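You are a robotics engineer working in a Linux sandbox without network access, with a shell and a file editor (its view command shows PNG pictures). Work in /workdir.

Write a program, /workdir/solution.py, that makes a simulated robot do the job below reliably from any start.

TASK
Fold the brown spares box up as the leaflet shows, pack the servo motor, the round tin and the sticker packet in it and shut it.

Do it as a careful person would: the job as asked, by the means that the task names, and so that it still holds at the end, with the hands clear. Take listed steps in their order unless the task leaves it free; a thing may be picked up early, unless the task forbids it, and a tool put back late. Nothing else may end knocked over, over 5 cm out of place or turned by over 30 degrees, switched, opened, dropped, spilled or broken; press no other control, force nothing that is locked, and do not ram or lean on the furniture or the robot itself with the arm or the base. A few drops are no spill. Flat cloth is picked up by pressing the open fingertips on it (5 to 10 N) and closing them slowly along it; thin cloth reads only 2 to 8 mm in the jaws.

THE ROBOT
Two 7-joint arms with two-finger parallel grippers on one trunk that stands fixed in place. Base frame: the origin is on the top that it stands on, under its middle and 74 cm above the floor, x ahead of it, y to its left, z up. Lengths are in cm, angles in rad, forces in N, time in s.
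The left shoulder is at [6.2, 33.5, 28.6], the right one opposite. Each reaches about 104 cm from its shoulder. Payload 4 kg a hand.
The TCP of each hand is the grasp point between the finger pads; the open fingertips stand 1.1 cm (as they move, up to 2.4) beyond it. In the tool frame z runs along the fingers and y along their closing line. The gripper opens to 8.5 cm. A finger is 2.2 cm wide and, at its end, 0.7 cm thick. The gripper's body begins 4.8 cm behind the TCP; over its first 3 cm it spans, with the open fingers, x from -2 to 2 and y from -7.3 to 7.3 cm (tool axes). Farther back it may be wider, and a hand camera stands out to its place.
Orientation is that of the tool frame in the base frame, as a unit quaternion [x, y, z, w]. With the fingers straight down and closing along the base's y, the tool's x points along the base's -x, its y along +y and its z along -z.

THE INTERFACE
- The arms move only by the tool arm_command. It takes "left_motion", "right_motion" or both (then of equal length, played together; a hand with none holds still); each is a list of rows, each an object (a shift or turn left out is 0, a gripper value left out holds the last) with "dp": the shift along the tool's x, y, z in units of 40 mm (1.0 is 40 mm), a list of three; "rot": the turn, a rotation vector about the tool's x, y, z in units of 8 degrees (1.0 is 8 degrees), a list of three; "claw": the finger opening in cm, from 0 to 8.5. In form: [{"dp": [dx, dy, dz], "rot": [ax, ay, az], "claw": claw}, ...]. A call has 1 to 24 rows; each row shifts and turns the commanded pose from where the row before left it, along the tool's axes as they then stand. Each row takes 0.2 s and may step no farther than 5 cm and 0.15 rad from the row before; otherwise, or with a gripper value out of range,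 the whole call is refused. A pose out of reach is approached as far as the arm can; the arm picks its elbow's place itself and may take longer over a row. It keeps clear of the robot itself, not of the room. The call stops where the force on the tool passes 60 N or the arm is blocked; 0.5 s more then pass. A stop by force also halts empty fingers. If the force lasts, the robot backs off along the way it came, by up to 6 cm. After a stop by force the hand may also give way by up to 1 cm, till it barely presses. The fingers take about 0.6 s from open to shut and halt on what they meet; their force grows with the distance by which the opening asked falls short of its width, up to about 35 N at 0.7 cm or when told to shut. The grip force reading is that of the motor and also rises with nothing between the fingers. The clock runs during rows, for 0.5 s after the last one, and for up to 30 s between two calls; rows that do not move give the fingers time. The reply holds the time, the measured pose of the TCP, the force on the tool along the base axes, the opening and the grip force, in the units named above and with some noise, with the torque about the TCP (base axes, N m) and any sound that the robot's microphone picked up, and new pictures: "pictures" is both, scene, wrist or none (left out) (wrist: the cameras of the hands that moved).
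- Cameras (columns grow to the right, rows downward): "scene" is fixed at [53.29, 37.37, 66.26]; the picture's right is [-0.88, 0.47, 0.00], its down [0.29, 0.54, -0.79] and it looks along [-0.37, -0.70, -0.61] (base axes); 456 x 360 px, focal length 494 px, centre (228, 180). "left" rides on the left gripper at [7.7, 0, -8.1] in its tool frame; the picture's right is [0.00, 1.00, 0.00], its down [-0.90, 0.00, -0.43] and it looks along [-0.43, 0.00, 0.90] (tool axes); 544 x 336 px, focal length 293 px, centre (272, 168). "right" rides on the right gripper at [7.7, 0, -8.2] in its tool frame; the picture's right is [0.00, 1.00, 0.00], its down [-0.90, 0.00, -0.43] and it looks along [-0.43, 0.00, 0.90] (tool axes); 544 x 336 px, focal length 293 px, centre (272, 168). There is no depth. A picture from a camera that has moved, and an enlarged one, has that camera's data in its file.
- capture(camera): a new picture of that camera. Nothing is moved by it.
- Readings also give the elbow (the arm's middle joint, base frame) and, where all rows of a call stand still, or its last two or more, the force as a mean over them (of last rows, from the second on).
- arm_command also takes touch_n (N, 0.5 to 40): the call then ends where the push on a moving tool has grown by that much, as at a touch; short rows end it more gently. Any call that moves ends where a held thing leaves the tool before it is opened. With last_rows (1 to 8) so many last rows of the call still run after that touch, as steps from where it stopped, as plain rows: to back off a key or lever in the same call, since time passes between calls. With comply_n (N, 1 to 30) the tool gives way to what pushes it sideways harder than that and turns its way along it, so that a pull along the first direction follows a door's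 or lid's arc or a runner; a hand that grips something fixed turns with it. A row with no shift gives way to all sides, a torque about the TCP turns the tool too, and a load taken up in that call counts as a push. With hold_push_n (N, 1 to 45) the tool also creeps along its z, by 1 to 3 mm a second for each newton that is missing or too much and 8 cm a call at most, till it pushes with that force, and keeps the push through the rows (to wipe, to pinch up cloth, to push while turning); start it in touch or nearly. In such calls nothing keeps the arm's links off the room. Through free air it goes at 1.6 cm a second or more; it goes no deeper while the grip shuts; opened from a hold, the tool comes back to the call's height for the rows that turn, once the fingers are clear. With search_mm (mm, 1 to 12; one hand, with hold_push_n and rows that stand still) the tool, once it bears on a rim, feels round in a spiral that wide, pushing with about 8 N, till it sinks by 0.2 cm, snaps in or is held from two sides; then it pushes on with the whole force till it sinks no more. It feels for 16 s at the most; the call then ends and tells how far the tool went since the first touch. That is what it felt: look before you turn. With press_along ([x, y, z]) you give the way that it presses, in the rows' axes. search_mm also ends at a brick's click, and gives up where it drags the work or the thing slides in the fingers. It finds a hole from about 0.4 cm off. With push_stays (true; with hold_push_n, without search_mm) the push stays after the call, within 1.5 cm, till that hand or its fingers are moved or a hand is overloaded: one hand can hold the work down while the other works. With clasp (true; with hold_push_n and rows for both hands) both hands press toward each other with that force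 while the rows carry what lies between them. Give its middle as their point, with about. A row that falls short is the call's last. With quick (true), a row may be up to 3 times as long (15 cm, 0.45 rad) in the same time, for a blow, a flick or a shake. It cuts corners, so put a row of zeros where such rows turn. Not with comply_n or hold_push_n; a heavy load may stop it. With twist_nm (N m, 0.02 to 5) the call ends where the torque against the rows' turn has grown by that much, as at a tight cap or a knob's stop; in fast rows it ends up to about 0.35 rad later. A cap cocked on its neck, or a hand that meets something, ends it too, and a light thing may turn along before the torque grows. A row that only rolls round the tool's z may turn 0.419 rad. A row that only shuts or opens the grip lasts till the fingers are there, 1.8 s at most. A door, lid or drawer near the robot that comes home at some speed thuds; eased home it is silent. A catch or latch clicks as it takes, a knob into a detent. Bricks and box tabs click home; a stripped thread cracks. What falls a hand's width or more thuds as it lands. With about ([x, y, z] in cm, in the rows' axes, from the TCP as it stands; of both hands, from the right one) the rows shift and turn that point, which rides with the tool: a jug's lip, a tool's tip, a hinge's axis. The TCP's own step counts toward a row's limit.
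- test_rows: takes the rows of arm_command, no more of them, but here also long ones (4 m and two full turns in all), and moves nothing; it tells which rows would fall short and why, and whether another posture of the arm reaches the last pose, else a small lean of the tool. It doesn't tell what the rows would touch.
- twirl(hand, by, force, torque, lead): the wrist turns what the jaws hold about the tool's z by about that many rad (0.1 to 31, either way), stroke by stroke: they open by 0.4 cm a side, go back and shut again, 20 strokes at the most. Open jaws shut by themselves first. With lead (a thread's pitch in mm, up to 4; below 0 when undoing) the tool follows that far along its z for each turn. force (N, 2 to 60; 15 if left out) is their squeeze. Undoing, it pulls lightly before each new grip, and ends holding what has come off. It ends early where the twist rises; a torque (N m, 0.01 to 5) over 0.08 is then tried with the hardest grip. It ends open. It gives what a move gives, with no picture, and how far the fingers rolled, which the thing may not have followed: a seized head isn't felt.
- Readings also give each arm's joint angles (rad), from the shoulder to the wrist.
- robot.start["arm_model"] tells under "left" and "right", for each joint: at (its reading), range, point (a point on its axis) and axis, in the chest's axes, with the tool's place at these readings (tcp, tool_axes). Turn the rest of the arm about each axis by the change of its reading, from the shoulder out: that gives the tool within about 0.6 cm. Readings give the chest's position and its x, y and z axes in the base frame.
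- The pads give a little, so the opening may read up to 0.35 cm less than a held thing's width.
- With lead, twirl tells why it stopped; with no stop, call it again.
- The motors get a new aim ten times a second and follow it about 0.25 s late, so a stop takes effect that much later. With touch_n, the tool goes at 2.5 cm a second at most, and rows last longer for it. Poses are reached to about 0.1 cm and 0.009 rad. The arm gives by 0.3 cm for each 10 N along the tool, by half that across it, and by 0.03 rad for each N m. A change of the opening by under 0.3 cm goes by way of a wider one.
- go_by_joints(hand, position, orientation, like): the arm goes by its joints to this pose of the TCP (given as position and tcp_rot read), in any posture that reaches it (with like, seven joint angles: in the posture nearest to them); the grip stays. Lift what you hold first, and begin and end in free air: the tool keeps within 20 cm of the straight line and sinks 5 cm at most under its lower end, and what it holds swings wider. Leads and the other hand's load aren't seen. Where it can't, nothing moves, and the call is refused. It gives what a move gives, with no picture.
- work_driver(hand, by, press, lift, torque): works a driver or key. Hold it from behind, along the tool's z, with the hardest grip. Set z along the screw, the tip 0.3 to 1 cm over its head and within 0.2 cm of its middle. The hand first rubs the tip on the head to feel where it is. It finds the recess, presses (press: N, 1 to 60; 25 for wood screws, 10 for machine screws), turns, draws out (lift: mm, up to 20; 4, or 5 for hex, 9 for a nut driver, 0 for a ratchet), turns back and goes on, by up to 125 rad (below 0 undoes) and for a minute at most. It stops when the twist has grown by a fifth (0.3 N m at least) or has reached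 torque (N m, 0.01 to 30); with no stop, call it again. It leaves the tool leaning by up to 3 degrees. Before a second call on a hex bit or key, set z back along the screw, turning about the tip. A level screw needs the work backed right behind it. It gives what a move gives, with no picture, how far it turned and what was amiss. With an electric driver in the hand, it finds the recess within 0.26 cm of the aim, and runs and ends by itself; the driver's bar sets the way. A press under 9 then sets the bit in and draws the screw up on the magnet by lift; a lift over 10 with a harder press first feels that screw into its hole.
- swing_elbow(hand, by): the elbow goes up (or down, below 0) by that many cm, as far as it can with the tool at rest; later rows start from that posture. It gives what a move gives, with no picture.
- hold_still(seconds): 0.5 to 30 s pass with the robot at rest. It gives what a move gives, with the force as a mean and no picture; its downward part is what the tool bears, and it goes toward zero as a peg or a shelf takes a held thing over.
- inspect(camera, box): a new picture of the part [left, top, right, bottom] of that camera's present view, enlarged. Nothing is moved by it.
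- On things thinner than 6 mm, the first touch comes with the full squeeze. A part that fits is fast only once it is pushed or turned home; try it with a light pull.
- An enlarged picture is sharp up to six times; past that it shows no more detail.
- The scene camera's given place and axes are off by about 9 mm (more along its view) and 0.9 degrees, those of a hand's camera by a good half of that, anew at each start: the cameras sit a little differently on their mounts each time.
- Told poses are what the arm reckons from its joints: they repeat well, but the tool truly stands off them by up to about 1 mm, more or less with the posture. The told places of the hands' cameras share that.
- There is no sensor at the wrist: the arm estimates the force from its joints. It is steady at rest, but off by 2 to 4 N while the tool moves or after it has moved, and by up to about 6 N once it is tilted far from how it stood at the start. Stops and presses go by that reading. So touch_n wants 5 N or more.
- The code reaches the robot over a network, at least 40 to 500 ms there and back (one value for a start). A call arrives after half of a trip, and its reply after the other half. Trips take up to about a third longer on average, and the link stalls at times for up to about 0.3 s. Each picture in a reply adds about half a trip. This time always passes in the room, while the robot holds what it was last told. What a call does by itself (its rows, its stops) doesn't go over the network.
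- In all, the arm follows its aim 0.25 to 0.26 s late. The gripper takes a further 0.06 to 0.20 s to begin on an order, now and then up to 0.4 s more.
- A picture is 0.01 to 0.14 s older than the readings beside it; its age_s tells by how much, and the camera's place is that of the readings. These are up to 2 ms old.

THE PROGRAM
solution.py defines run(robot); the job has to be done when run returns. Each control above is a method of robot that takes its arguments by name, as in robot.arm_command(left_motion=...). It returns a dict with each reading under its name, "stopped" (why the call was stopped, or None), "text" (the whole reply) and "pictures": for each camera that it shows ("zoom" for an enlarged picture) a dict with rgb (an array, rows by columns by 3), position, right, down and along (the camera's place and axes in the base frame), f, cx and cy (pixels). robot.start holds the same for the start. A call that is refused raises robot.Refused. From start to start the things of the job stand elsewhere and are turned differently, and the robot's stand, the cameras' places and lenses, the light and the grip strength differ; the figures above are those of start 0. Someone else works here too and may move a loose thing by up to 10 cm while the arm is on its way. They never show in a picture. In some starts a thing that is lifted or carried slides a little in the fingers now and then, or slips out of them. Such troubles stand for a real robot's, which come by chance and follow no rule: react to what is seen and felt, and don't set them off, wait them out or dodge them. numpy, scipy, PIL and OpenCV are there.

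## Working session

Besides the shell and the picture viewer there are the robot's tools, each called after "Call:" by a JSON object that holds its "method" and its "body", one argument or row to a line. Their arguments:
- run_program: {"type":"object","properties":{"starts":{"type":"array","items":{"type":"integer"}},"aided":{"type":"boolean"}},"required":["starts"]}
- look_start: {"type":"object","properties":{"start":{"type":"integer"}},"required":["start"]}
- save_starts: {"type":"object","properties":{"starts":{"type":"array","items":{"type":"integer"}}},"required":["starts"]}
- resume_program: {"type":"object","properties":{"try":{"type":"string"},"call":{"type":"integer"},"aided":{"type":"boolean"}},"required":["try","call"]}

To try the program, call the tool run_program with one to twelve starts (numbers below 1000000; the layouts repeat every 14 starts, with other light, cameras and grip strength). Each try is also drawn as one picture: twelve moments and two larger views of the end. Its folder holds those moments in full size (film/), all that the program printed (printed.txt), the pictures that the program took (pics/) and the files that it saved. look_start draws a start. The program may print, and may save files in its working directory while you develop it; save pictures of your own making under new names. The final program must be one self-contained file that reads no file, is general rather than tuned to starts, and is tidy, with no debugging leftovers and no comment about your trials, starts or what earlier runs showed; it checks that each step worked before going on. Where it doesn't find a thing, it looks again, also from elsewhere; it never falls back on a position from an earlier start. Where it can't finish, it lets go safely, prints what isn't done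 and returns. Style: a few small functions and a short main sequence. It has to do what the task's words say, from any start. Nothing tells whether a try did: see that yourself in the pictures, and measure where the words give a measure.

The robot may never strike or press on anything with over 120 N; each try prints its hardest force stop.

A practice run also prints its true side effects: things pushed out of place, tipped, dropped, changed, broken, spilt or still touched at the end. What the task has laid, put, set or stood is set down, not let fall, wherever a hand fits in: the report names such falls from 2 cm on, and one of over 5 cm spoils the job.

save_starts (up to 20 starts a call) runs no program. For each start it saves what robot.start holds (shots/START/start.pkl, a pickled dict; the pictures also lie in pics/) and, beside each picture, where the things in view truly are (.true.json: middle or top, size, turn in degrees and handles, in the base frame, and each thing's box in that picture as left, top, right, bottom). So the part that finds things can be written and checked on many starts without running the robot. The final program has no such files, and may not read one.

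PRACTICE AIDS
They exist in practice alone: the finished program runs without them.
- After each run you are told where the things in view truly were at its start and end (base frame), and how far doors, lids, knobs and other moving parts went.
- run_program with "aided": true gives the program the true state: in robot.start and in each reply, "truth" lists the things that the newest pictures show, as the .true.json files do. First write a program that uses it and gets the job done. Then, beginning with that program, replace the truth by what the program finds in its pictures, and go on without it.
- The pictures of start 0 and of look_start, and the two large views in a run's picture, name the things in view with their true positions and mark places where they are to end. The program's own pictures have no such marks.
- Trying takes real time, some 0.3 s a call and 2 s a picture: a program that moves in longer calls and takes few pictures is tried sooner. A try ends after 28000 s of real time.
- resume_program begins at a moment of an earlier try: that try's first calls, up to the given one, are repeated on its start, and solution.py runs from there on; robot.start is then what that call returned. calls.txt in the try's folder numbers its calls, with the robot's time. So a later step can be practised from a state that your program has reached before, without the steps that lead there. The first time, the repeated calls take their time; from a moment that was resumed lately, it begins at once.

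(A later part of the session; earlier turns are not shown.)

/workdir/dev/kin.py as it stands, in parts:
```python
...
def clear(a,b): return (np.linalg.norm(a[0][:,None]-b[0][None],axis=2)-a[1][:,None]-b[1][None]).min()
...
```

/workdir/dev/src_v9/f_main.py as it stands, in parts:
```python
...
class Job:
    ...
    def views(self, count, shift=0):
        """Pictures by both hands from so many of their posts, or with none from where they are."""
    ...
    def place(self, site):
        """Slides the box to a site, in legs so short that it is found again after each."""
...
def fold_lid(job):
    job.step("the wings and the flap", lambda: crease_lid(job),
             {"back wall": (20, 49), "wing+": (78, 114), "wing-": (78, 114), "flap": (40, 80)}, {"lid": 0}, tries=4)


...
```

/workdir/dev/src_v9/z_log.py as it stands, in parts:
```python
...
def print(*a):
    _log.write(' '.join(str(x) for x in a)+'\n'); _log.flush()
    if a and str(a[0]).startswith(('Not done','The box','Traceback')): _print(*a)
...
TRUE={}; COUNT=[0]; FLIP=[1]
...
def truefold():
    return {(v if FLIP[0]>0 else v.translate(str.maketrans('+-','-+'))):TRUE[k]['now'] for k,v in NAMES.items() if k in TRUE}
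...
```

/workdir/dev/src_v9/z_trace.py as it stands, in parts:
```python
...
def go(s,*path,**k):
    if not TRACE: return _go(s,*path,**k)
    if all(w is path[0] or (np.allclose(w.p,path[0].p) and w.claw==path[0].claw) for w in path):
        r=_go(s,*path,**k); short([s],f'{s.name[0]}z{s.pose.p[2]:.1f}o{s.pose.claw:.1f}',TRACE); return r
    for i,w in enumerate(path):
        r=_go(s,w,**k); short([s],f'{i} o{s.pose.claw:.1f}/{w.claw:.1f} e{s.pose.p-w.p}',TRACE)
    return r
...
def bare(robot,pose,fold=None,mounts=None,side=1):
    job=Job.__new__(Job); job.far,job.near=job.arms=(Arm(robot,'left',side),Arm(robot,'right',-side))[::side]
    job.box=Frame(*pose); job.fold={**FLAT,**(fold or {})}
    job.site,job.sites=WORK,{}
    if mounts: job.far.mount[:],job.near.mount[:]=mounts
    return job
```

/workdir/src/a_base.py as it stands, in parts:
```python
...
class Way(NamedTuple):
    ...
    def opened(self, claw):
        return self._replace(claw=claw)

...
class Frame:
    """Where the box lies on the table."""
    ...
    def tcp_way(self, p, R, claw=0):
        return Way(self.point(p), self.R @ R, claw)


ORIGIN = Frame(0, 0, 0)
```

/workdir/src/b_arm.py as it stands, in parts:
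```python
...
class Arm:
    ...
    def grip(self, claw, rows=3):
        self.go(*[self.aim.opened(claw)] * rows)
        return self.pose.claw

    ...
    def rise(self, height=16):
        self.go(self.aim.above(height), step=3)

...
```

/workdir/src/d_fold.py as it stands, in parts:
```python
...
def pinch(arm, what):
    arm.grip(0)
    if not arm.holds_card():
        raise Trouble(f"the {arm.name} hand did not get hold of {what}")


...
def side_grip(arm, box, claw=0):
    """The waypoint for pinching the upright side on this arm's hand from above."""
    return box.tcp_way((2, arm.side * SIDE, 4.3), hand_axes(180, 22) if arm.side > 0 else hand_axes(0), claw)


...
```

View /workdir/pics/m.png

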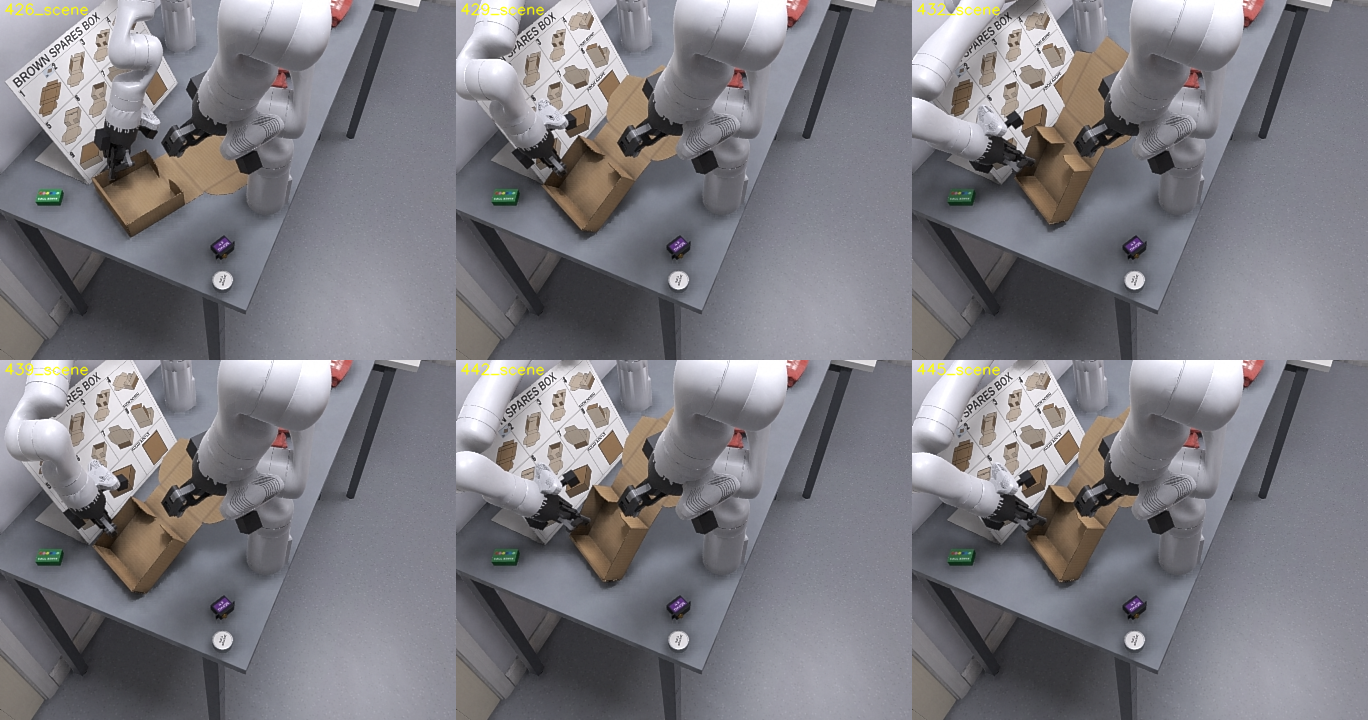

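```bash
cd /workdir; md5sum solution.py dev/solution_v9.py; ls src dev; diff -r src dev/src_v9
```

```text
6b5a27be35c8e8f197b2d80d1ef11a6f  solution.py
6b5a27be35c8e8f197b2d80d1ef11a6f  dev/solution_v9.py
dev:
data.py
det.py
dry.py
e1.py
e10.py
e11.py
e2.py
e3.py
e4.py
e5.py
e6.py
e7.py
e8.py
e9.py
ends.py
kin.py
last.sh
lib.py
lib0.py
logs.sh
m.png
map.png
mk.sh
mont.py
old
ortho.py
p1.py
p10.py
p11.py
p12.py
p13.py
p2.py
p3.py
p4.py
p5.py
p6.py
p7.py
p8.py
p9.py
pk.py
pv.py
rec.py
s2.py
solution_v9.py
src_v1
src_v2
src_v3
src_v4
src_v5
src_v6
src_v7
src_v8
src_v9
srch.py
st.py
state.py
survey.py
t1.py
t2.py
t3.py
t4.py
t5.py
t6.py
t7.py
t8.py
t9.py
top.py
vt.py
wb.pkl
wb.py
z_x_512.py
z_x_shut.py

src:
a_base.py
b_arm.py
c_see.py
d_fold.py
e_0room.py
e_pack.py
f_main.py
z_log.py
z_trace.py
z_x.py
diff -r src/a_base.py dev/src_v9/a_base.py
28,31d27
< class Refusal(Trouble):
<     """The robot would not make a move."""
< 
< 
diff -r src/b_arm.py dev/src_v9/b_arm.py
19c19
<             raise Refusal(f"a move of the {self.name} arm was refused: {refusal}") from refusal
---
>             raise Trouble(f"a move of the {self.name} arm was refused: {refusal}") from refusal
139d138
<         """Goes to a place to look from or, if there is no way to it, to one a little farther out."""
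141,144c140
<             try:
<                 self.jump(post)
<             except Refusal:
<                 self.jump(post.moved(6 * U))
---
>             self.jump(post)
diff -r src/d_fold.py dev/src_v9/d_fold.py
209c209
<     def tipped(tilt, claw=0, place=box):
---
>     def tipped(tilt, claw=0):
212,218c212
<         return place.tcp_way(p, R @ grip.R, claw)
< 
<     def tip(tilts):  # by a detour where the wing would else brush the near arm's foot and shoulder
<         cramped = np.clip(9.5 - np.linalg.norm(box.point((-20, -12.3, 0)) - FEET[0]), 0, 4)
<         detour = Frame(*box.point(0.4 * cramped * U)[:2], box.azimuth - 2.2 * cramped)
<         places = [box.toward(detour, np.interp(tilt, (35, 50, 59), (1, 0.7, 0))) for tilt in tilts]
<         far.go(*[tipped(tilt, 0, place) for tilt, place in zip(tilts, places)], step=1.5, swing=0.1)
---
>         return box.tcp_way(p, R @ grip.R, claw)
227c221
<     tip((0, 10, 20, 35, 50, 59))
---
>     far.go(*map(tipped, (10, 20, 35, 50, 59)), step=1.5, swing=0.1)
241c235
<         tip(np.linspace(tilt, 0, 6))
---
>         far.go(*map(tipped, np.linspace(tilt, 0, 6)), step=1.5, swing=0.1)
diff -r src/z_x.py dev/src_v9/z_x.py
0a1
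> OFF=-1.8
2,23c3,22
<     job=bare(robot,(0,0,0),{},side=-1); far,near=job.arms; near.aim=near.aim.opened(0)
<     def lift(tilt): return 2 * FRONT * cs(tilt)[1]
<     def tipped(tilt, claw=0, place=None):
<         R, grip = turn(V, tilt), side_grip(far, ORIGIN)
<         p = vec(-FRONT, 0, lift(tilt) + 0.02 * min(tilt, 10)) + R @ (grip.p + FRONT * U)
<         return (place or box).tcp_way(p, R @ grip.R, claw)
< 
<     def tip(tilts):  # by a detour where the wing would else brush the near arm's foot and shoulder
<         cramped = np.clip(9.5 - np.linalg.norm(box.point((-20, -12.3, 0)) - FEET[0]), 0, 4)
<         detour = Frame(*box.point(0.4 * cramped * U)[:2], box.azimuth - 2.2 * cramped)
<         places = [box.toward(detour, np.interp(tilt, (35, 50, 59), (1, 0.7, 0))) for tilt in tilts]
<         far.go(*[tipped(tilt, 0, place) for tilt, place in zip(tilts, places)], step=1.5, swing=0.1)
< 
<     def say(l):
<         TRUE.clear(); robot.capture(camera='scene'); r=robot.hold_still(seconds=0.5); f=truefold(); b=TRUE['brown spares box']; print('  ',l,f.get('back wall'),b['tilt'],b['centre'],b['yaw'],TRUE.get('leaflet',{}).get('centre'),'elbow',r['right_elbow'],np.round(r['right_joint angles'],2))
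<     pinch(far,'side')
<     for pose in ((33.8,-21.6,-16),(31.7,-22.2,-11.5)):
<         box=Frame(*pose); far.go(tipped(0),step=1.5,swing=0.05); say('flat')
<         tip((0,10,20,35)); say(35); tip((50,59)); say(pose)
<         if pose[0]<32: robot.swing_elbow(hand='right',by=15); say('swung')
<         tip(np.linspace(59,0,6))
<     say('end')
---
>     job=bare(robot,(0,0,0),{'front wall': 91.3, 'wall top': 90.0, 'inner wall': 90.0, 'side+': 91.8, 'front ear+': 84.7, 'back ear+': 90.2, 'side-': 89.7, 'front ear-': 85.6, 'back ear-': 92.2},side=-1); far,near=job.arms
>     g=side_grip(far,ORIGIN); az=azimuth_of((far.pose.R@g.R.T)[:,0]); o=far.pose.p-turn(UP,az)@g.p
>     box=job.box=Frame(o[0],o[1],az); print('box',box.pose,'z',o[2]); near.aim=near.aim.opened(0)
>     short(job.arms,'start',('scene','left','right'))
>     ng=near.go
>     def g2(*a,**k):
>         if len(a)==4 and OFF is not None: a=(a[0].moved(box.shift(OFF*U)),*a[1:])
>         if len(a)==1 and a[0].claw==8.5 and OFF is not None: a=(a[0].moved(box.shift(OFF*U)),)
>         r=ng(*a,**k)
>         if a[-1].claw in (0,1.5): short(job.arms,f'near o{near.pose.claw:.2f} e{near.pose.p-a[-1].p}',('scene','left'))
>         return r
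>     near.go=g2
>     global go_together
>     gt=go_together
>     def go_together(a,e):
>         gt(a,e); short(job.arms,f'together n{near.pose.claw:.2f} f{far.pose.claw:.2f} e{near.pose.p-e[1].p} {far.pose.p-e[0].p}',('scene','left','right'))
>     near.jump=lambda w:None; far.enter=lambda w:None
>     try: raise_back_wall(far,near,box,0)
>     except Trouble as t: print('Not done',t)
>     TRACE.clear(); short(job.arms,'end',('scene',))
```

```bash
cd /workdir; sed -n 195,262p src/d_fold.py; sed -n 130,150p src/b_arm.py; cat dev/mk.sh; cat src/f_main.py; cat dev/z_x_512.py
```

```text
    return (vec(-FRONT, v, 0.1) + WALL * slope(180 - wall) + r * slope(180 - wall - lid)
            + inward * slope(90 - wall - lid))


def lid_grip(arm, box, claw, lift=0, forward=0):
    """The waypoint for pinching the upright lid from above, across the flap's crease."""
    return box.way((forward - FRONT, 4 * arm.side, 18.2 + lift), hand_axes(90 * arm.side, 27)).opened(claw)


def raise_back_wall(far, near, box, wall_now):
    """Tips the tray on its front edge, takes the lid with the near hand and lowers the tray in front of it."""
    def lift(tilt):
        return 2 * FRONT * cs(tilt)[1]

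    def tipped(tilt, claw=0, place=box):
        R, grip = turn(V, tilt), side_grip(far, ORIGIN)
        p = vec(-FRONT, 0, lift(tilt) + 0.02 * min(tilt, 10)) + R @ (grip.p + FRONT * U)
        return place.tcp_way(p, R @ grip.R, claw)

    def tip(tilts):  # by a detour where the wing would else brush the near arm's foot and shoulder
        cramped = np.clip(9.5 - np.linalg.norm(box.point((-20, -12.3, 0)) - FEET[0]), 0, 4)
        detour = Frame(*box.point(0.4 * cramped * U)[:2], box.azimuth - 2.2 * cramped)
        places = [box.toward(detour, np.interp(tilt, (35, 50, 59), (1, 0.7, 0))) for tilt in tilts]
        far.go(*[tipped(tilt, 0, place) for tilt, place in zip(tilts, places)], step=1.5, swing=0.1)

    def catch(lean, claw, deeper=0, behind=0):
        c, s = cs(lean)
        return lid_grip(near, box, claw, lift(59) + 18.2 * (s - 1) + 0.15 - deeper, -(18.2 + behind) * c)

    near.jump(box.tcp_way((-5, -20, 36), hand_axes(-90, 27)))
    far.enter(tipped(0, 3.5))
    pinch(far, "the side")
    tip((0, 10, 20, 35, 50, 59))
    leans = 90 + (wall_now - 32.5) * vec(1, 0.6, 0.12)
    astride = catch(leans[0], 8.5, 0.7, 3)  # set back, since the flap leans on beyond the place of the grip
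    astride = astride._replace(R=turn(UP, 12) @ astride.R)  # with the camera turned off the shoulder
    near.go(astride.back(9))
    near.go(astride, catch(leans[1], 6.5, 0.5), catch(leans[2], 3), catch(90, 1.5), step=1.5)
    near.grip(0)
    tilt = 59
    while tilt > 26 and near.holds_card():
        tilt -= 8.5
        go_together((far, near), (tipped(tilt), lid_grip(near, box, 0, lift(tilt) + 0.35)))
    if not near.holds_card():
        near.let_go(7)
        pinch(far, "the side")
        tip(np.linspace(tilt, 0, 6))
        raise Trouble("the lid did not stay in the near hand")
    far.grip(3.5)
    far.go(far.aim.back(6), far.aim.moved(box.shift((6, 8, 14))))
    near.go(lid_grip(near, box, 0), step=1)


def draw_under_lid(arm, box, goal):
    """Draws a tray that has slid forward back under the held lid and gives the back wall's crease time to set."""
    start, end = (place.tcp_way((2, arm.side * SIDE, 4.3), hand_axes(0)) for place in (box, goal))
    arm.enter(start.opened(4))
    pinch(arm, "the side")
    arm.go(end, step=1)
    arm.wait(10)
    arm.grip(3)
    arm.rise()


def fold_wing(arm, box):
    """Sweeps the wing on this arm's side far inward, while the other hand holds the lid upright."""
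    def at(u, v, z=14, lean=45):
        return box.way((u - FRONT, arm.side * (7.72 + v), z), hand_axes(0, lean, 75 * arm.side))
        if self.aim.claw == 0 and self.pose.claw > 1.5:
            self.touch(-UP, self.pose.p[2] - 1, 5)
        self.grip(min(self.pose.claw + wider, 8.5))
        self.go(self.aim.back(6), self.aim.back(6).above(16))

    def wait(self, seconds):
        self.call("hold_still", seconds=seconds)

    def stand_at(self, post):
        """Goes to a place to look from or, if there is no way to it, to one a little farther out."""
        if np.linalg.norm(self.pose.p - post.p) > 1:
            try:
                self.jump(post)
            except Refusal:
                self.jump(post.moved(6 * U))
            self.grip(8.5)

    def view(self, post=None):
        """A picture from where the hand is, or from this waypoint."""
        if post:
            self.stand_at(post)
#!/bin/bash
cd /workdir; python3 - "$@" <<'PY'
import sys
open('solution.py','w').write('\n\n\n'.join(open(f).read().strip('\n') for f in sys.argv[1:])+'\n')
PY
python3 -m py_compile solution.py
# ---------------------------------------------------------------- the job

WORK = Frame(34.8, -16.3, 0)
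SPREAD = (13, 13, 36)


def posts(arm, site, shift=0):
    """Where a hand's camera sees the site, as far as in reach: from its own side, the front and the other side."""
    ways = [site.tcp_way((u, v * arm.side, z), hand_axes(camera * arm.side, lean), 8.5).moved(shift)
            for u, v, z, camera, lean in ((-4, 18, 28, 90, 15), (8, 4, 26, 0, 5), (-4, -3, 28, -90, 0))]
    return [way for way in ways if arm.spare_reach(way.wrist()) > 0]


def expected(wanted, also):
    return dict(also, **{crease: np.mean(span) for crease, span in wanted.items()})


class Job:
    """What is known of the box: where it lies, how far each crease is folded and where each step is to be done."""

    def __init__(self, robot):
        side = 1 if robot.start["left_position"][1] + robot.start["right_position"][1] < 0 else -1
        self.far, self.near = self.arms = (Arm(robot, "left", side), Arm(robot, "right", -side))[::side]
        self.box, self.fold = WORK, dict(FLAT)
        self.room, self.site, self.sites, self.things = None, WORK, {}, {}

    def views(self, count, shift=0):
        """Pictures by both hands from so many of their posts, or with none from where they are."""
        if not count:
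            return [arm.view() for arm in self.arms]
        for arm in self.arms[::-1]:
            with suppress(Trouble):
                arm.stand_at(posts(arm, self.site, shift)[0])
        return [arm.view(post) for arm in self.arms for post in posts(arm, self.site, shift)[count - 1::-1]]

    def look(self, creases=(), guesses=({},), holding=False):
        """Finds the box, at its last place or farther off, in one of the guessed shapes; measures these creases."""
        for count in (0, 0) if holding else (1, 3):
            views, fits = self.views(count), []
            for guess, moved in product(guesses, (False, True)):
                fold = {**self.fold, **guess}
                near = search_card(views, fold, self.box, SPREAD) if moved else self.box
                fits.append(measure_card(views, near, fold, creases))
                if fits[-1][2] > 0.82:
                    break
            box, fold, share = max(fits, key=lambda fit: fit[2])
            if share > 0.6:
                self.box, self.fold = box, fold
                return
        raise Trouble("the box is not seen in the shape that it should have")

    def calibrate(self, spread):
        """Finds the flat card and learns from it how the hands' cameras sit on their mounts. Returns the views."""
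        mounts = [arm.mount for arm in self.arms]
        for shift in (0, vec(0, -4, 6)):
            views = self.views(3, shift)
            near = fit_card(views, search_card(views, self.fold, self.box, spread), self.fold, (20, 10))[0]
            box, _, share = fit_card(views, near, self.fold, (10, 6, 3, 2, 2), mounts)
            if share > 0.6:
                self.box = box
                return views
            for mount in mounts:
                mount.fill(0)
        raise Trouble("the flat box is not seen clearly")

    def place(self, site):
        """Slides the box to a site, in legs so short that it is found again after each."""
        self.site = site
        for leeway in np.linspace(0.9, 1.8, 8):
            if np.all(np.abs(self.box.pose - site.pose) < leeway * vec(1, 1, 3)):
                return
            goal = self.box.toward(site, 16 / max(np.linalg.norm(site.origin - self.box.origin), 16))
            at_sides = [arm for arm, side in ((self.near, "side-"), (self.far, "side+")) if self.fold[side] > 60]
            if at_sides:
                shift_tray(at_sides, self.box, goal)
            else:
                drag_card(self.far, self.box, goal)
            self.box = goal
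            self.look()
        raise Trouble("the box would not slide to where both hands reach it")

    def step(self, name, action, wanted, also=(), tries=3, holding=False):
        """Does the action till each crease in wanted is seen within its range. Also tells other creases' new angles."""
        for _ in range(tries):
            if name in self.sites:
                self.place(self.sites[name])
            before, trouble = dict(self.fold), None
            try:
                action()
            except Trouble as error:
                if holding:
                    raise
                trouble = error
                self.let_go()
            after = expected(wanted, also)
            halfway = {crease: (before[crease] + angle) / 2 for crease, angle in after.items()}
            self.look(list(wanted), (before, halfway, after) if trouble else (after, halfway, before), holding)
            if not trouble and all(low <= self.fold[crease] <= high for crease, (low, high) in wanted.items()):
                return
        raise trouble or Trouble(f"{name} would not fold")

    def let_go(self):
        """Frees both hands, a shut one that may be holding the card down last."""
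        for arm in sorted(self.arms, key=lambda arm: -arm.pose.claw):
            with suppress(Trouble):
                arm.let_go(4)


class Rehearsal:
    """Takes the job's place to choose a site for each step and to gather the points that must be kept clear."""

    def __init__(self, job):
        self.far, self.near = self.arms = [StandIn(arm) for arm in job.arms]
        self.box, self.fold, self.room = ORIGIN, dict(job.fold), job.room
        self.start, self.usual, self.sites, self.busy = job.box, WORK, {}, []

    def look(self, *_, **__):
        pass

    def step(self, name, action, wanted, also=(), holding=False, **_):
        with suppress(Trouble):
            action()
        if holding:
            return
        site = self.sites[name] = choose_site(self.room, self.arms, self.fold, self.start, self.usual)
        self.busy += [self.start.toward(site, share).point(card_points(self.fold)) for share in np.linspace(0, 1, 12)]
        for arm in self.arms:
            self.busy += [site.point(ball[:3]) for ball in np.vstack(arm.balls) if ball[2] - ball[3] < 2.2]
            arm.balls, arm.touches = [], []
        self.start = self.usual = site.moved(self.box.origin)
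        self.box, self.fold = ORIGIN, {**self.fold, **expected(wanted, also)}


def clear_table(job, busy):
    """Sets aside the things to pack that lie in the way of the card or the hands, the longest first."""
    def lies_clear(points):
        return distances(points, np.vstack(busy)).min() > 0.8

    for name in sorted(job.things, key=lambda name: -KINDS[name].length):
        if not lies_clear(rim(KINDS[name], job.things[name])):
            move_thing(job, name, lies_clear, busy)
            job.look()


def lay_out(job):
    """Looks the table over, plans where each step has room and slides the card to the first site."""
    views = job.calibrate((24, 21, 78))
    job.things = sight_things(views)
    job.room = Room(views, job.box, job.things.values())
    rehearsal = Rehearsal(job)
    for stage in (fold_tray, fold_lid, shut_box):
        stage(rehearsal)
    job.sites = rehearsal.sites
    clear_table(job, rehearsal.busy)
    job.place(next(iter(job.sites.values())))
    job.calibrate(SPREAD)


def fold_tray(job):
    far, near = job.arms
    square, splayed = (78, 110), (60, 98)
    job.step("the far side", lambda: fold_side(far, near, job.box, job.fold["side+"]), {"side+": (72, 104)})
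    job.step("the near side", lambda: fold_side(near, far, job.box, job.fold["side-"]), {"side-": (72, 104)})
    job.step("the far back ear", lambda: fold_back_ear(far, near, job.box), {"side+": splayed, "back ear+": square})
    job.step("the near back ear", lambda: fold_back_ear(near, far, job.box), {"side-": splayed, "back ear-": square})
    job.step("the far front ear", lambda: fold_front_ear(far, near, job.box, 1), {"front ear+": square})
    job.step("the near front ear", lambda: fold_front_ear(far, near, job.box, -1), {"front ear-": square})
    job.step("the sides", lambda: straighten_sides(job.arms, job.box), {"side+": (81, 97), "side-": (81, 97)})
    job.step("the front wall", lambda: crease_front(near, far, job.box),
             {"front wall": (20, 52), "inner wall": (25, 75)})
    far.clicks = near.clicks = 0
    job.step("the inner wall", lambda: lock_front(far, near, job.box), {"front wall": (80, 102)},
             {"wall top": 90, "inner wall": 90, "side+": 90, "side-": 90})


def crease_lid(job):
    """Raises the back wall and, with the lid held upright, folds the wings and then the flap."""
    def find_tray():
        job.box = box.moved(1.1 * U)
        job.look(["back wall"], [{"back wall": 77, "lid": 13}], holding=True)

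    (far, near), box = job.arms, job.box
    raise_back_wall(far, near, box, job.fold["back wall"])
    find_tray()
    if box.local(job.box.origin)[0] > 1.8:
        draw_under_lid(far, job.box, box)
        find_tray()
    for arm, holder, wing in ((far, near, "wing+"), (near, far, "wing-")):
        pinch(holder, "the lid")
        job.step(f"the {arm.name} wing", lambda: fold_wing(arm, box), {wing: (80, 112)}, holding=True)
        if arm is far:
            hand_lid_over(near, far, box)
    fold_flap(far, near, job.box)


def fold_lid(job):
    job.step("the wings and the flap", lambda: crease_lid(job),
             {"back wall": (20, 49), "wing+": (78, 114), "wing-": (78, 114), "flap": (40, 80)}, {"lid": 0}, tries=4)


def fill_box(job):
    """Slides the empty box to where it will be shut and packs the things clear of where wings and flap come down."""
    def lies_inside(points):
        u, v, _ = job.box.local(points).T
        return -8 < u.min() and u.max() < 6.2 and np.abs(v).max() < 7

    job.place(job.sites.pop("the lid"))
    for name in KINDS:
        move_thing(job, name, lies_inside, (), job.box)


def shut_box(job):
    job.look(["back wall"])
    job.step("the lid", lambda: shut_lid(job.far, job.near, job.box, job.fold),
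             {"back wall": (80, 100), "lid": (80, 100)}, {"flap": 88})
    if job.fold["back wall"] + job.fold["lid"] < 175:
        raise Trouble("the lid stands ajar")


def run(robot):
    job = Job(robot)
    stages = {"laying the card out": lay_out, "folding the tray": fold_tray, "folding the lid": fold_lid,
              "packing": fill_box, "shutting the box": shut_box}
    for done, stage in enumerate(stages.values()):
        try:
            stage(job)
        except Trouble as trouble:
            job.let_go()
            print(f"Not done: {', '.join(list(stages)[done:])} ({trouble}).")
            return
    print("The box is folded, packed and shut.")
OFF=-2
def _run(robot):
    job=bare(robot,(0,0,0),{'front wall': 91.3, 'wall top': 90.0, 'inner wall': 90.0, 'side+': 91.8, 'front ear+': 84.7, 'back ear+': 90.2, 'side-': 89.7, 'front ear-': 85.6, 'back ear-': 92.2},side=-1); far,near=job.arms
    g=side_grip(far,ORIGIN); az=azimuth_of((far.pose.R@g.R.T)[:,0]); o=far.pose.p-turn(UP,az)@g.p
    box=job.box=Frame(o[0],o[1],az); print('box',box.pose,'z',o[2]); near.aim=near.aim.opened(0)
    short(job.arms,'start',('scene','left','right'))
    ng=near.go
    def g2(*a,**k):
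        if len(a)==4 and OFF is not None: a=(a[0].moved(box.shift(OFF*U)),*a[1:])
        if len(a)==1 and a[0].claw==8.5 and OFF is not None: a=(a[0].moved(box.shift(OFF*U)),)
        r=ng(*a,**k)
        if a[-1].claw in (0,1.5): short(job.arms,f'near o{near.pose.claw:.2f} e{near.pose.p-a[-1].p}',('scene','left'))
        return r
    near.go=g2
    global go_together
    gt=go_together
    def go_together(a,e):
        gt(a,e); short(job.arms,f'together n{near.pose.claw:.2f} f{far.pose.claw:.2f} e{near.pose.p-e[1].p} {far.pose.p-e[0].p}',('scene','left','right'))
    near.jump=lambda w:None; far.enter=lambda w:None
    try: raise_back_wall(far,near,box,0)
    except Trouble as t: print('Not done',t)
    TRACE.clear(); short(job.arms,'end',('scene',))
```

```bash
cd /workdir; cat src/z_log.py src/z_trace.py; ls runs | tail -22; sed -n 85,130p src/b_arm.py
```

```text
import pickle, traceback
np.set_printoptions(precision=1, suppress=True, linewidth=200)
_log=open('log.txt','w'); _print=print
def print(*a):
    _log.write(' '.join(str(x) for x in a)+'\n'); _log.flush()
    if a and str(a[0]).startswith(('Not done','The box','Traceback')): _print(*a)
NAMES={'right side':'side+','left side':'side-','right front ear':'front ear+','left front ear':'front ear-','right back ear':'back ear+','left back ear':'back ear-','front wall':'front wall','wall top':'wall top','inner wall':'inner wall','back wall':'back wall','lid':'lid','right lid wing':'wing+','left lid wing':'wing-','lid flap':'flap'}
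ABBR={'side+':'S+','side-':'S-','front ear+':'FE+','front ear-':'FE-','back ear+':'BE+','back ear-':'BE-','front wall':'FW','wall top':'WT','inner wall':'IW','back wall':'BW','lid':'LID','wing+':'W+','wing-':'W-','flap':'FL'}
TRUE={}; COUNT=[0]; FLIP=[1]
_ai=Arm.__init__
def _init(s,*a): _ai(s,*a); FLIP[0]=s.flip[1]
Arm.__init__=_init
def truefold():
    return {(v if FLIP[0]>0 else v.translate(str.maketrans('+-','-+'))):TRUE[k]['now'] for k,v in NAMES.items() if k in TRUE}
class Spy:
    def __init__(s,robot): s.r=robot; s.start=robot.start; s.Refused=robot.Refused
    def __getattr__(s,name):
        def f(**kw):
            COUNT[0]+=1
            try: r=getattr(s.r,name)(**kw)
            except s.Refused as e: COUNT[0]-=1; print('refused',name,str(e)[:200]); raise
            for x in r.get('truth') or []: TRUE[x['name'].replace('brown spares box ','')]=x
            if r.get('stopped') and 'as much as was asked' not in r['stopped'] and not DRAG: print(f'[{COUNT[0]}]','lost' if 'held thing left' in r['stopped'] else r['stopped'][:100])
            for l in r['text'].split('\n'):
                if l.startswith('heard') or 'out of reach' in l: print(f'[{COUNT[0]}]',l[:150])
            for h in ('left','right'):
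                if h+'_ft_force' in r and np.linalg.norm(r[h+"_ft_force"])>42: print(f'[{COUNT[0]}] F',h,np.round(r[h+'_ft_force']),np.array(r[h+'_position']))
            return r
        return f
_measure=measure_card
def measure_card(views,box,fold,creases):
    r=_measure(views,box,fold,creases)
    tf=truefold()
    print(f'[{COUNT[0]}]',r[0].pose,f'q{r[2]:.2f}',*[f'{ABBR[k]}={r[1][k]:.0f}'+(f'({tf[k]:.0f})' if k in tf else '') for k in creases])
    pickle.dump(dict(pics=[v.picture for v in views],flip=FLIP[0],mounts=[v.mount.copy() for v in views],box=box.pose,fold=dict(fold),creases=creases,got=(r[0].pose,r[1],r[2]),true=tf),open(f'v{COUNT[0]:03d}_look.pkl','wb'))
    return r
_cal=Job.calibrate
def calibrate(job,*a):
    try: return _cal(job,*a)
    finally: print(f'[{COUNT[0]}] cal',job.box.pose,*[str(a.mount.round(1)) for a in job.arms])
Job.calibrate=calibrate
def _wrap(name,find):
    def f(view):
        t=find(view)
        if sys._getframe(1).f_code.co_name in('find_thing','take'):
            print(f'[{COUNT[0]}]',name[:9],t.centre[:2],f'{t.azimuth:.0f} d{t.doubt:.1f}')
            pickle.dump(dict(pics=[view.picture],flip=FLIP[0],mounts=[view.mount.copy()]),open(f'v{COUNT[0]:03d}_thing.pkl','wb'))
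        return t
    return f
import sys
for _k in KINDS: KINDS[_k]=KINDS[_k]._replace(find=_wrap(_k,KINDS[_k].find))
_ct=clear_table
def clear_table(job,busy):
    print('room',job.room.edge.pose,job.room.leaflet and job.room.leaflet.pose,*[f'{k[:3]}{t.centre[:2]}' for k,t in job.things.items()]); print(*dict.fromkeys(str(s.pose) for s in job.sites.values())); _ct(job,busy)
_dc=drag_card
DRAG=[]
def drag_card(arm,box,goal):
    print('drag'); DRAG.append(1)
    try: _dc(arm,box,goal)
    finally: DRAG.clear()
_st=shift_tray
def shift_tray(*a): print('shift'); _st(*a)
_hc=Arm.holds_card
def holds_card(s):
    r=_hc(s)
    if not r and not isinstance(s,StandIn):
        print(f'[{COUNT[0]}] nohold',s.name,s.pose.claw,s.pose.p)
        for c in('left','right'): s.robot.capture(camera=c)
    return r
Arm.holds_card=holds_card
_lg=Job.let_go
def let_go(job): print(f'[{COUNT[0]}] LETGO',sys.exc_info()[1]); _lg(job)
Job.let_go=let_go
_run=run
def run(robot):
    try: _run(Spy(robot))
    except Exception: print(traceback.format_exc())
SAID={}
def short(arms,label='',cams=('right',)):
    for c in cams: arms[0].robot.capture(camera=c)
    f=truefold(); out=[]; b=TRUE['brown spares box']
    for k,v in f.items():
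        if abs(v-SAID.get(k,0))>1.5: SAID[k]=v; out.append(f'{ABBR[k]}={v:.0f}')
    for k,v,t in (('x',b['centre'][0],0.15),('y',FLIP[0]*b['centre'][1],0.15),('az',FLIP[0]*(b['yaw']-90),0.9),('tilt',b['tilt'],0.9)):
        if abs(v-SAID.get(k,0))>t: SAID[k]=v; out.append(f'{k}={v:.1f}')
    print(label,*out,*[f'{h[0]}{np.round(F)}' for h,F in FORCE.items() if np.linalg.norm(F)>5])
FORCE={}
_note=Arm.note
def note(s,r):
    _note(s,r)
    for h in('left','right'): FORCE[h]=np.array(r[h+'_ft_force'])
Arm.note=note
_go=Arm.go
TRACE=[]
def go(s,*path,**k):
    if not TRACE: return _go(s,*path,**k)
    if all(w is path[0] or (np.allclose(w.p,path[0].p) and w.claw==path[0].claw) for w in path):
        r=_go(s,*path,**k); short([s],f'{s.name[0]}z{s.pose.p[2]:.1f}o{s.pose.claw:.1f}',TRACE); return r
    for i,w in enumerate(path):
        r=_go(s,w,**k); short([s],f'{i} o{s.pose.claw:.1f}/{w.claw:.1f} e{s.pose.p-w.p}',TRACE)
    return r
Arm.go=go
def bare(robot,pose,fold=None,mounts=None,side=1):
    job=Job.__new__(Job); job.far,job.near=job.arms=(Arm(robot,'left',side),Arm(robot,'right',-side))[::side]
    job.box=Frame(*pose); job.fold={**FLAT,**(fold or {})}
    job.site,job.sites=WORK,{}
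    if mounts: job.far.mount[:],job.near.mount[:]=mounts
    return job
087_start512
088_start512
089_start512
090_start512
091_start512
092_start602
092_start603
092_start604
092_start605
092_start606
092_start607
092_start608
092_start609
092_start610
092_start611
092_start612
092_start613
093_start512
094_start512
095_start512
096_start512
097_start512
            stopped = self.run(ways[:24], **options)
            if not stopped:
                ways = ways[24:]
                continue
            self.settle()
            if "held thing left" not in stopped:
                raise Trouble(f"a move was {stopped}")
            if holding:
                return False
            row = int(stopped.split("row ")[1].split()[0])
            ways = subdivide(self.aim, ways[row - 1:], 4.5, 0.145)
        return True

    def grip(self, claw, rows=3):
        self.go(*[self.aim.opened(claw)] * rows)
        return self.pose.claw

    def holds_card(self):
        return 0.08 < self.pose.claw < 0.5

    def touch(self, direction, depth, force=6):
        """Feels along a direction. Returns whether it met something."""
        start = self.aim
        ways = subdivide(start, [start.moved(direction * depth)], max(0.25, depth / 23), 0.1)
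        stopped = self.run(ways, touch_n=force)
        if stopped:
            self.aim = start.moved(direction * ((self.pose.p - start.p) @ direction))
        return bool(stopped)

    def press(self, force, stay=True, rows=5):
        down = -UP @ self.aim.R * self.flip
        self.go(*[self.aim] * rows, hold_push_n=force, push_stays=stay, press_along=down.tolist())
        self.settle()

    def rise(self, height=16):
        self.go(self.aim.above(height), step=3)

    def enter(self, way, height=18):
        """From free air to over the waypoint and down on it."""
        self.jump(way.above(height))
        self.go(way.above(height), way, step=3)

    def let_go(self, wider=1.2):
        """Sets down what the hand carries, opens it and draws it back."""
        self.settle()
        if self.aim.claw == 0 and self.pose.claw > 1.5:
```

```bash
cd /workdir; grep -n "cal\|room" -A1 runs/083_start512/log.txt | head -12; ls runs/092_start610; cat runs/092_start610/printed.txt; grep -n "refus" runs/092_start610/calls.txt | head; tail -12 runs/092_start610/calls.txt | cut -c1-250; cat dev/z_x_shut.py | head -20
```

```text
calls.txt
film
film.png
pics
printed.txt
solution.py
Not done: packing, shutting the box (a move of the left arm was refused: it found no way there; nothing moved).
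465 1175.2 s arm_command
466 1176.8 s arm_command
467 1179.1 s arm_command
468 1180.5 s arm_command
469 1182.0 s arm_command
470 1193.3 s go_by_joints
471 1195.2 s arm_command
472 1195.3 s capture
473 1196.5 s arm_command
474 1198.1 s arm_command
475 1199.2 s arm_command
476 1200.6 s arm_command

S47=([35.891, -16.158, 0.194], {'front wall': 88.4, 'wall top': 89.3, 'inner wall': 90.0, 'back wall': 30.3, 'lid': 0.0, 'flap': 61.4, 'side+': 91.7, 'front ear+': 81.0, 'back ear+': 74.0, 'wing+': 90.8, 'side-': 91.5, 'front ear-': 81.2, 'back ear-': 94.4, 'wing-': 94.9}, [[0.122, 0.45, 0.368, 0.453, 0.077, -0.625], [0.395, 0.157, 0.276, -0.104, -0.662, 0.067]])
S44=([36.509, -16.944, 1.822], {'front wall': 89.2, 'wall top': 89.4, 'inner wall': 90.0, 'back wall': 31.1, 'lid': 0.0, 'flap': 60.7, 'side+': 91.6, 'front ear+': 81.7, 'back ear+': 94.0, 'wing+': 92.1, 'side-': 90.2, 'front ear-': 82.4, 'back ear-': 93.3, 'wing-': 93.3}, [[-0.378, -0.407, -0.088, 0.699, -0.448, 0.385], [-0.009, 0.364, 1.923, 0.232, -0.315, -0.097]])

_r=Arm.run
def run_(s,ways,**o):
    r=_r(s,ways,**o)
    if s.name=='left': short([s],f'{COUNT[0]} n{len(ways)} o{s.pose.claw:.1f}/{ways[-1].claw:.1f} e{s.pose.p-ways[-1].p} {r and r[:40]}',('left',))
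    return r


def _run(robot):
    STATE=S47 if abs(robot.start['time_s']-908.5)<12 else S44
    job=bare(robot,*STATE); far,near=job.arms
    Arm.run=run_
    global tuck_flap
    tf=tuck_flap; n=[0]
    def many(arm,box):
        n[0]+=1
        if n[0]==1: raise Trouble('test')grep: runs/083_start512/log.txt: No such file or directory
```

```bash
cd /workdir; sed -i 's/0.4 \* cramped \* U/0.7 * cramped * U/; s/2.2 \* cramped/2 * cramped/' src/d_fold.py; grep -n cramped src/d_fold.py
cat > src/z_x.py <<'EOF'
def _run(robot):
    job=bare(robot,(0,0,0),{'front wall': 91.3, 'wall top': 90.0, 'inner wall': 90.0, 'side+': 91.8, 'front ear+': 84.7, 'back ear+': 90.2, 'side-': 89.7, 'front ear-': 85.6, 'back ear-': 92.2},side=-1); far,near=job.arms
    near.aim=near.aim.opened(0)
    def say(l):
        TRUE.clear(); robot.capture(camera='scene'); f=truefold(); b=TRUE['brown spares box']; print('  ',l,f,b['tilt'],b['centre'],b['yaw'],TRUE.get('leaflet',{}).get('centre'))
    pinch(far,'side')
    box=job.box=job.site=Frame(33.8,-21.6,-16); g=side_grip(far,ORIGIN)
    far.go(box.tcp_way(g.p,g.R,0),step=1.5,swing=0.05); far.grip(3.5); far.rise(); say('moved')
    try:
        fold_lid(job); say('lid')
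        job.place(Frame(28.5,-14,-36.6)); say('placed')
        job.views(3); say('viewed')
    except Trouble as t: print('Not done',t)
EOF
dev/mk.sh src/[a-f]_*.py src/z_log.py src/z_trace.py src/z_x.py; grep -n "def side_grip" -A8 src/*.py
```

```text
215:        cramped = np.clip(9.5 - np.linalg.norm(box.point((-20, -12.3, 0)) - FEET[0]), 0, 4)
216:        detour = Frame(*box.point(0.7 * cramped * U)[:2], box.azimuth - 2 * cramped)
src/d_fold.py:34:def side_grip(arm, box, claw=0):
src/d_fold.py-35-    """The waypoint for pinching the upright side on this arm's hand from above."""
src/d_fold.py-36-    return box.tcp_way((2, arm.side * SIDE, 4.3), hand_axes(180, 22) if arm.side > 0 else hand_axes(0), claw)
src/d_fold.py-37-
src/d_fold.py-38-
src/d_fold.py-39-def shift_tray(arms, box, goal):
src/d_fold.py-40-    """Slides the box to the goal by a side, with the first of these arms that reaches well."""
src/d_fold.py-41-    def spare(arm):
src/d_fold.py-42-        ways = side_grip(arm, box).above(18), side_grip(arm, box), side_grip(arm, goal)
```

Call:
{"method": "resume_program", "body": {
  "try": "083_start512",
  "call": 370,
  "aided": true
}}

```text
start 512: the program ran to its end; ended at 1232 s after 118 calls; force stops 0; side effects: none; picture: runs/098_start512/film.png
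truly, at the start (base frame, cm): brown spares box middle [19.9, 16.3, 0.1], turned 140.0 degrees; servo motor middle [20.5, 42.2, 1.0], turned 19.0 degrees; brown spares box inside top [19.8, 16.2, 0.2], turned 140.0 degrees; round tin middle [42.2, 27.6, 1.0], turned 11.0 degrees; sticker packet middle [34.4, 35.1, 0.9], turned 19.0 degrees; leaflet middle [34.3, -7.0, 13.8], turned -139.0 degrees; brown spares box left side middle [28.1, 9.4, 0.1], turned to -0.0 degrees (shut 90.0, open 0.0); brown spares box left front ear middle [34.6, 17.1, 0.1], turned to -0.0 degrees (shut 90.0, open 0.0); brown spares box left back ear middle [21.6, 1.7, 0.1], turned to 0.0 degrees (shut 90.0, open 0.0); brown spares box front wall middle [26.4, 24.0, 0.1], turned to -0.0 degrees (shut 90.0, open 0.0); brown spares box wall top middle [28.3, 26.2, 0.1], turned to -0.0 degrees (shut 90.0, open 0.0); brown spares box inner wall middle [30.1, 28.4, 0.1], turned to -0.0 degrees (shut 90.0, open 0.0); brown spares box back wall middle [13.4, 8.6, 0.1], turned to -0.0 degrees (shut 90.0, open 0.0); brown spares box left lid wing middle [14.3, -5.5, 0.1], turned to 0.0 degrees (shut 90.0, open 0.0); brown spares box right side middle [11.7, 23.2, 0.1], turned to -0.0 degrees (shut 90.0, open 0.0); brown spares box lid middle [7.1, 1.1, 0.1], turned to 0.0 degrees (shut 90.0, open 0.0)
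truly, at the end (base frame, cm): brown spares box middle [28.6, 14.2, 0.1], turned 127.0 degrees; servo motor middle [20.5, 42.2, 1.0], turned 19.0 degrees; brown spares box inside top [28.5, 14.1, 0.2], turned 127.0 degrees; round tin middle [23.5, 49.4, 1.0], turned 54.0 degrees; sticker packet middle [53.8, 14.1, 0.9], turned -21.0 degrees; leaflet middle [35.4, -7.4, 13.8], turned -140.0 degrees; brown spares box left lid wing middle [19.2, -2.3, 8.3], turned to 94.7 degrees (shut 90.0, open 0.0); brown spares box right side middle [23.8, 20.7, 2.8], turned to 89.8 degrees (shut 90.0, open 0.0); brown spares box left side middle [33.5, 7.7, 2.8], turned to 89.8 degrees (shut 90.0, open 0.0); brown spares box wall top middle [34.4, 18.5, 5.4], turned to 91.5 degrees (shut 90.0, open 0.0); brown spares box right lid wing middle [10.1, 9.8, 8.3], turned to 95.1 degrees (shut 90.0, open 0.0); brown spares box right back ear middle [19.8, 14.1, 2.7], turned to 92.1 degrees (shut 90.0, open 0.0); brown spares box left back ear middle [26.2, 5.8, 2.7], turned to 94.6 degrees (shut 90.0, open 0.0); brown spares box inner wall middle [34.2, 18.3, 2.8], turned to 87.7 degrees (shut 90.0, open 0.0); brown spares box front wall middle [34.6, 18.7, 2.8], turned to 89.5 degrees (shut 90.0, open 0.0); brown spares box lid flap middle [9.2, -0.3, 12.3], turned to 57.3 degrees (shut 90.0, open 0.0)
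truly, parts that move: brown spares box left side turns from 90 (shut) to 0 (open) degrees: -0 at the start, -0 to 90.8 on the way, 89.8 at the end; brown spares box left front ear turns from 90 (shut) to 0 (open) degrees: -0 at the start, -0 to 89.6 on the way, 89.6 at the end; brown spares box left back ear turns from 90 (shut) to 0 (open) degrees: 0 at the start, 0 to 94.9 on the way, 94.6 at the end; brown spares box front wall turns from 90 (shut) to 0 (open) degrees: -0 at the start, -0 to 89.5 on the way, 89.5 at the end; brown spares box wall top turns from 90 (shut) to 0 (open) degrees: -0 at the start, -0 to 92 on the way, 91.5 at the end; brown spares box inner wall turns from 90 (shut) to 0 (open) degrees: -0 at the start, -0 to 87.7 on the way, 87.7 at the end; brown spares box back wall turns from 90 (shut) to 0 (open) degrees: -0 at the start, -3.1 to 86.9 on the way, 27.4 at the end; brown spares box left lid wing turns from 90 (shut) to 0 (open) degrees: 0 at the start, 0 to 159.5 on the way, 94.7 at the end
```

```bash
cd /workdir; cat runs/098_start512/log.txt | cut -c1-330
```

```text
   moved {'side-': 89.9, 'side+': 89.9, 'front ear+': 89.6, 'back ear-': 92.3, 'back ear+': 94.9, 'front wall': 89.5, 'wall top': 92.0, 'inner wall': 87.2, 'back wall': -0.0, 'wing+': 0.1} 0 [33.7, 21.6, 0.1] 106.0 [34.3, -7.0, 13.8]
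[24] [ 35.3 -22.8 -16.9] q0.73 BW=73(71)
[24] [ 35.4 -22.8 -15.8] q0.66 BW=66(71)
[33] [ 35.  -21.9 -16.4] q0.63 BW=79(79)
[33] [ 35.1 -21.8 -16.1] q0.79 BW=73(79)
[43] [ 35.4 -21.5 -15.5] q0.73 W+=99(95)
[43] [ 35.4 -21.5 -15.5] q0.73 W+=99(95)
[43] [ 35.4 -21.5 -15.5] q0.73 W+=101(95)
[43] [ 35.4 -21.5 -15.5] q0.73 W+=101(95)
[43] [ 35.4 -21.5 -15.5] q0.73 W+=101(95)
[43] [ 35.4 -21.5 -15.6] q0.73 W+=99(95)
[58] [ 35.7 -22.3 -16.2] q0.59 W-=104(95)
[58] [ 35.5 -22.1 -19.9] q0.62 W-=102(95)
[58] [ 35.7 -22.3 -16.2] q0.60 W-=104(95)
[58] [ 35.4 -22.2 -19.9] q0.62 W-=102(95)
[58] [ 35.7 -22.3 -16.3] q0.58 W-=104(95)
[58] [ 35.7 -22.3 -16.3] q0.59 W-=104(95)
[77] [ 34.6 -22.1 -18.9] q0.63 BW=29(27) W+=56(95) W-=94(95) FL=53(57)
[77] [ 34.8 -22.1 -19. ] q0.67 BW=28(27) W+=85(95) W-=95(95) FL=49(57)
[77] [ 34.7 -22.  -19.9] q0.64 BW=26(27) W+=58(95) W-=59(95) FL=48(57)
[77] [ 34.7 -22.  -19.8] q0.63 BW=26(27) W+=57(95) W-=59(95) FL=48(57)
[77] [ 34.6 -22.1 -19. ] q0.66 BW=29(27) W+=86(95) W-=94(95) FL=53(57)
[77] [ 34.5 -22.  -18.8] q0.62 BW=29(27) W+=56(95) W-=94(95) FL=54(57)
   lid {'side-': 89.8, 'side+': 89.8, 'back ear-': 92.1, 'back ear+': 94.6, 'wall top': 91.5, 'back wall': 27.3, 'lid': 4.8, 'wing-': 95.1, 'wing+': 94.7, 'flap': 57.3} 0 [35.0, 21.9, 0.1] 108.0 [35.4, -7.4, 13.8]
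shift
refused go_by_joints it found no way there; nothing moved
refused go_by_joints it found no way there; nothing moved
[92] [ 28.  -14.3 -37.1] q0.63
[92] [ 28.  -14.3 -37.1] q0.62
   placed {'side-': 89.8, 'side+': 89.8, 'back ear-': 92.1, 'back ear+': 94.6, 'front wall': 89.5, 'wall top': 91.5, 'inner wall': 87.7, 'wing-': 95.1, 'wing+': 94.7, 'flap': 57.3} 0 [28.6, 14.2, 0.1] 127.0 [35.4, -7.4, 13.8]
refused go_by_joints it found no way there; nothing moved
refused go_by_joints it found no way there; nothing moved
   viewed {'side-': 89.8, 'side+': 89.8, 'back ear-': 92.1, 'back ear+': 94.6, 'front wall': 89.5, 'wall top': 91.5, 'inner wall': 87.7, 'wing-': 95.1, 'wing+': 94.7, 'flap': 57.3} 0 [28.6, 14.2, 0.1] 127.0 [35.4, -7.4, 13.8]
```

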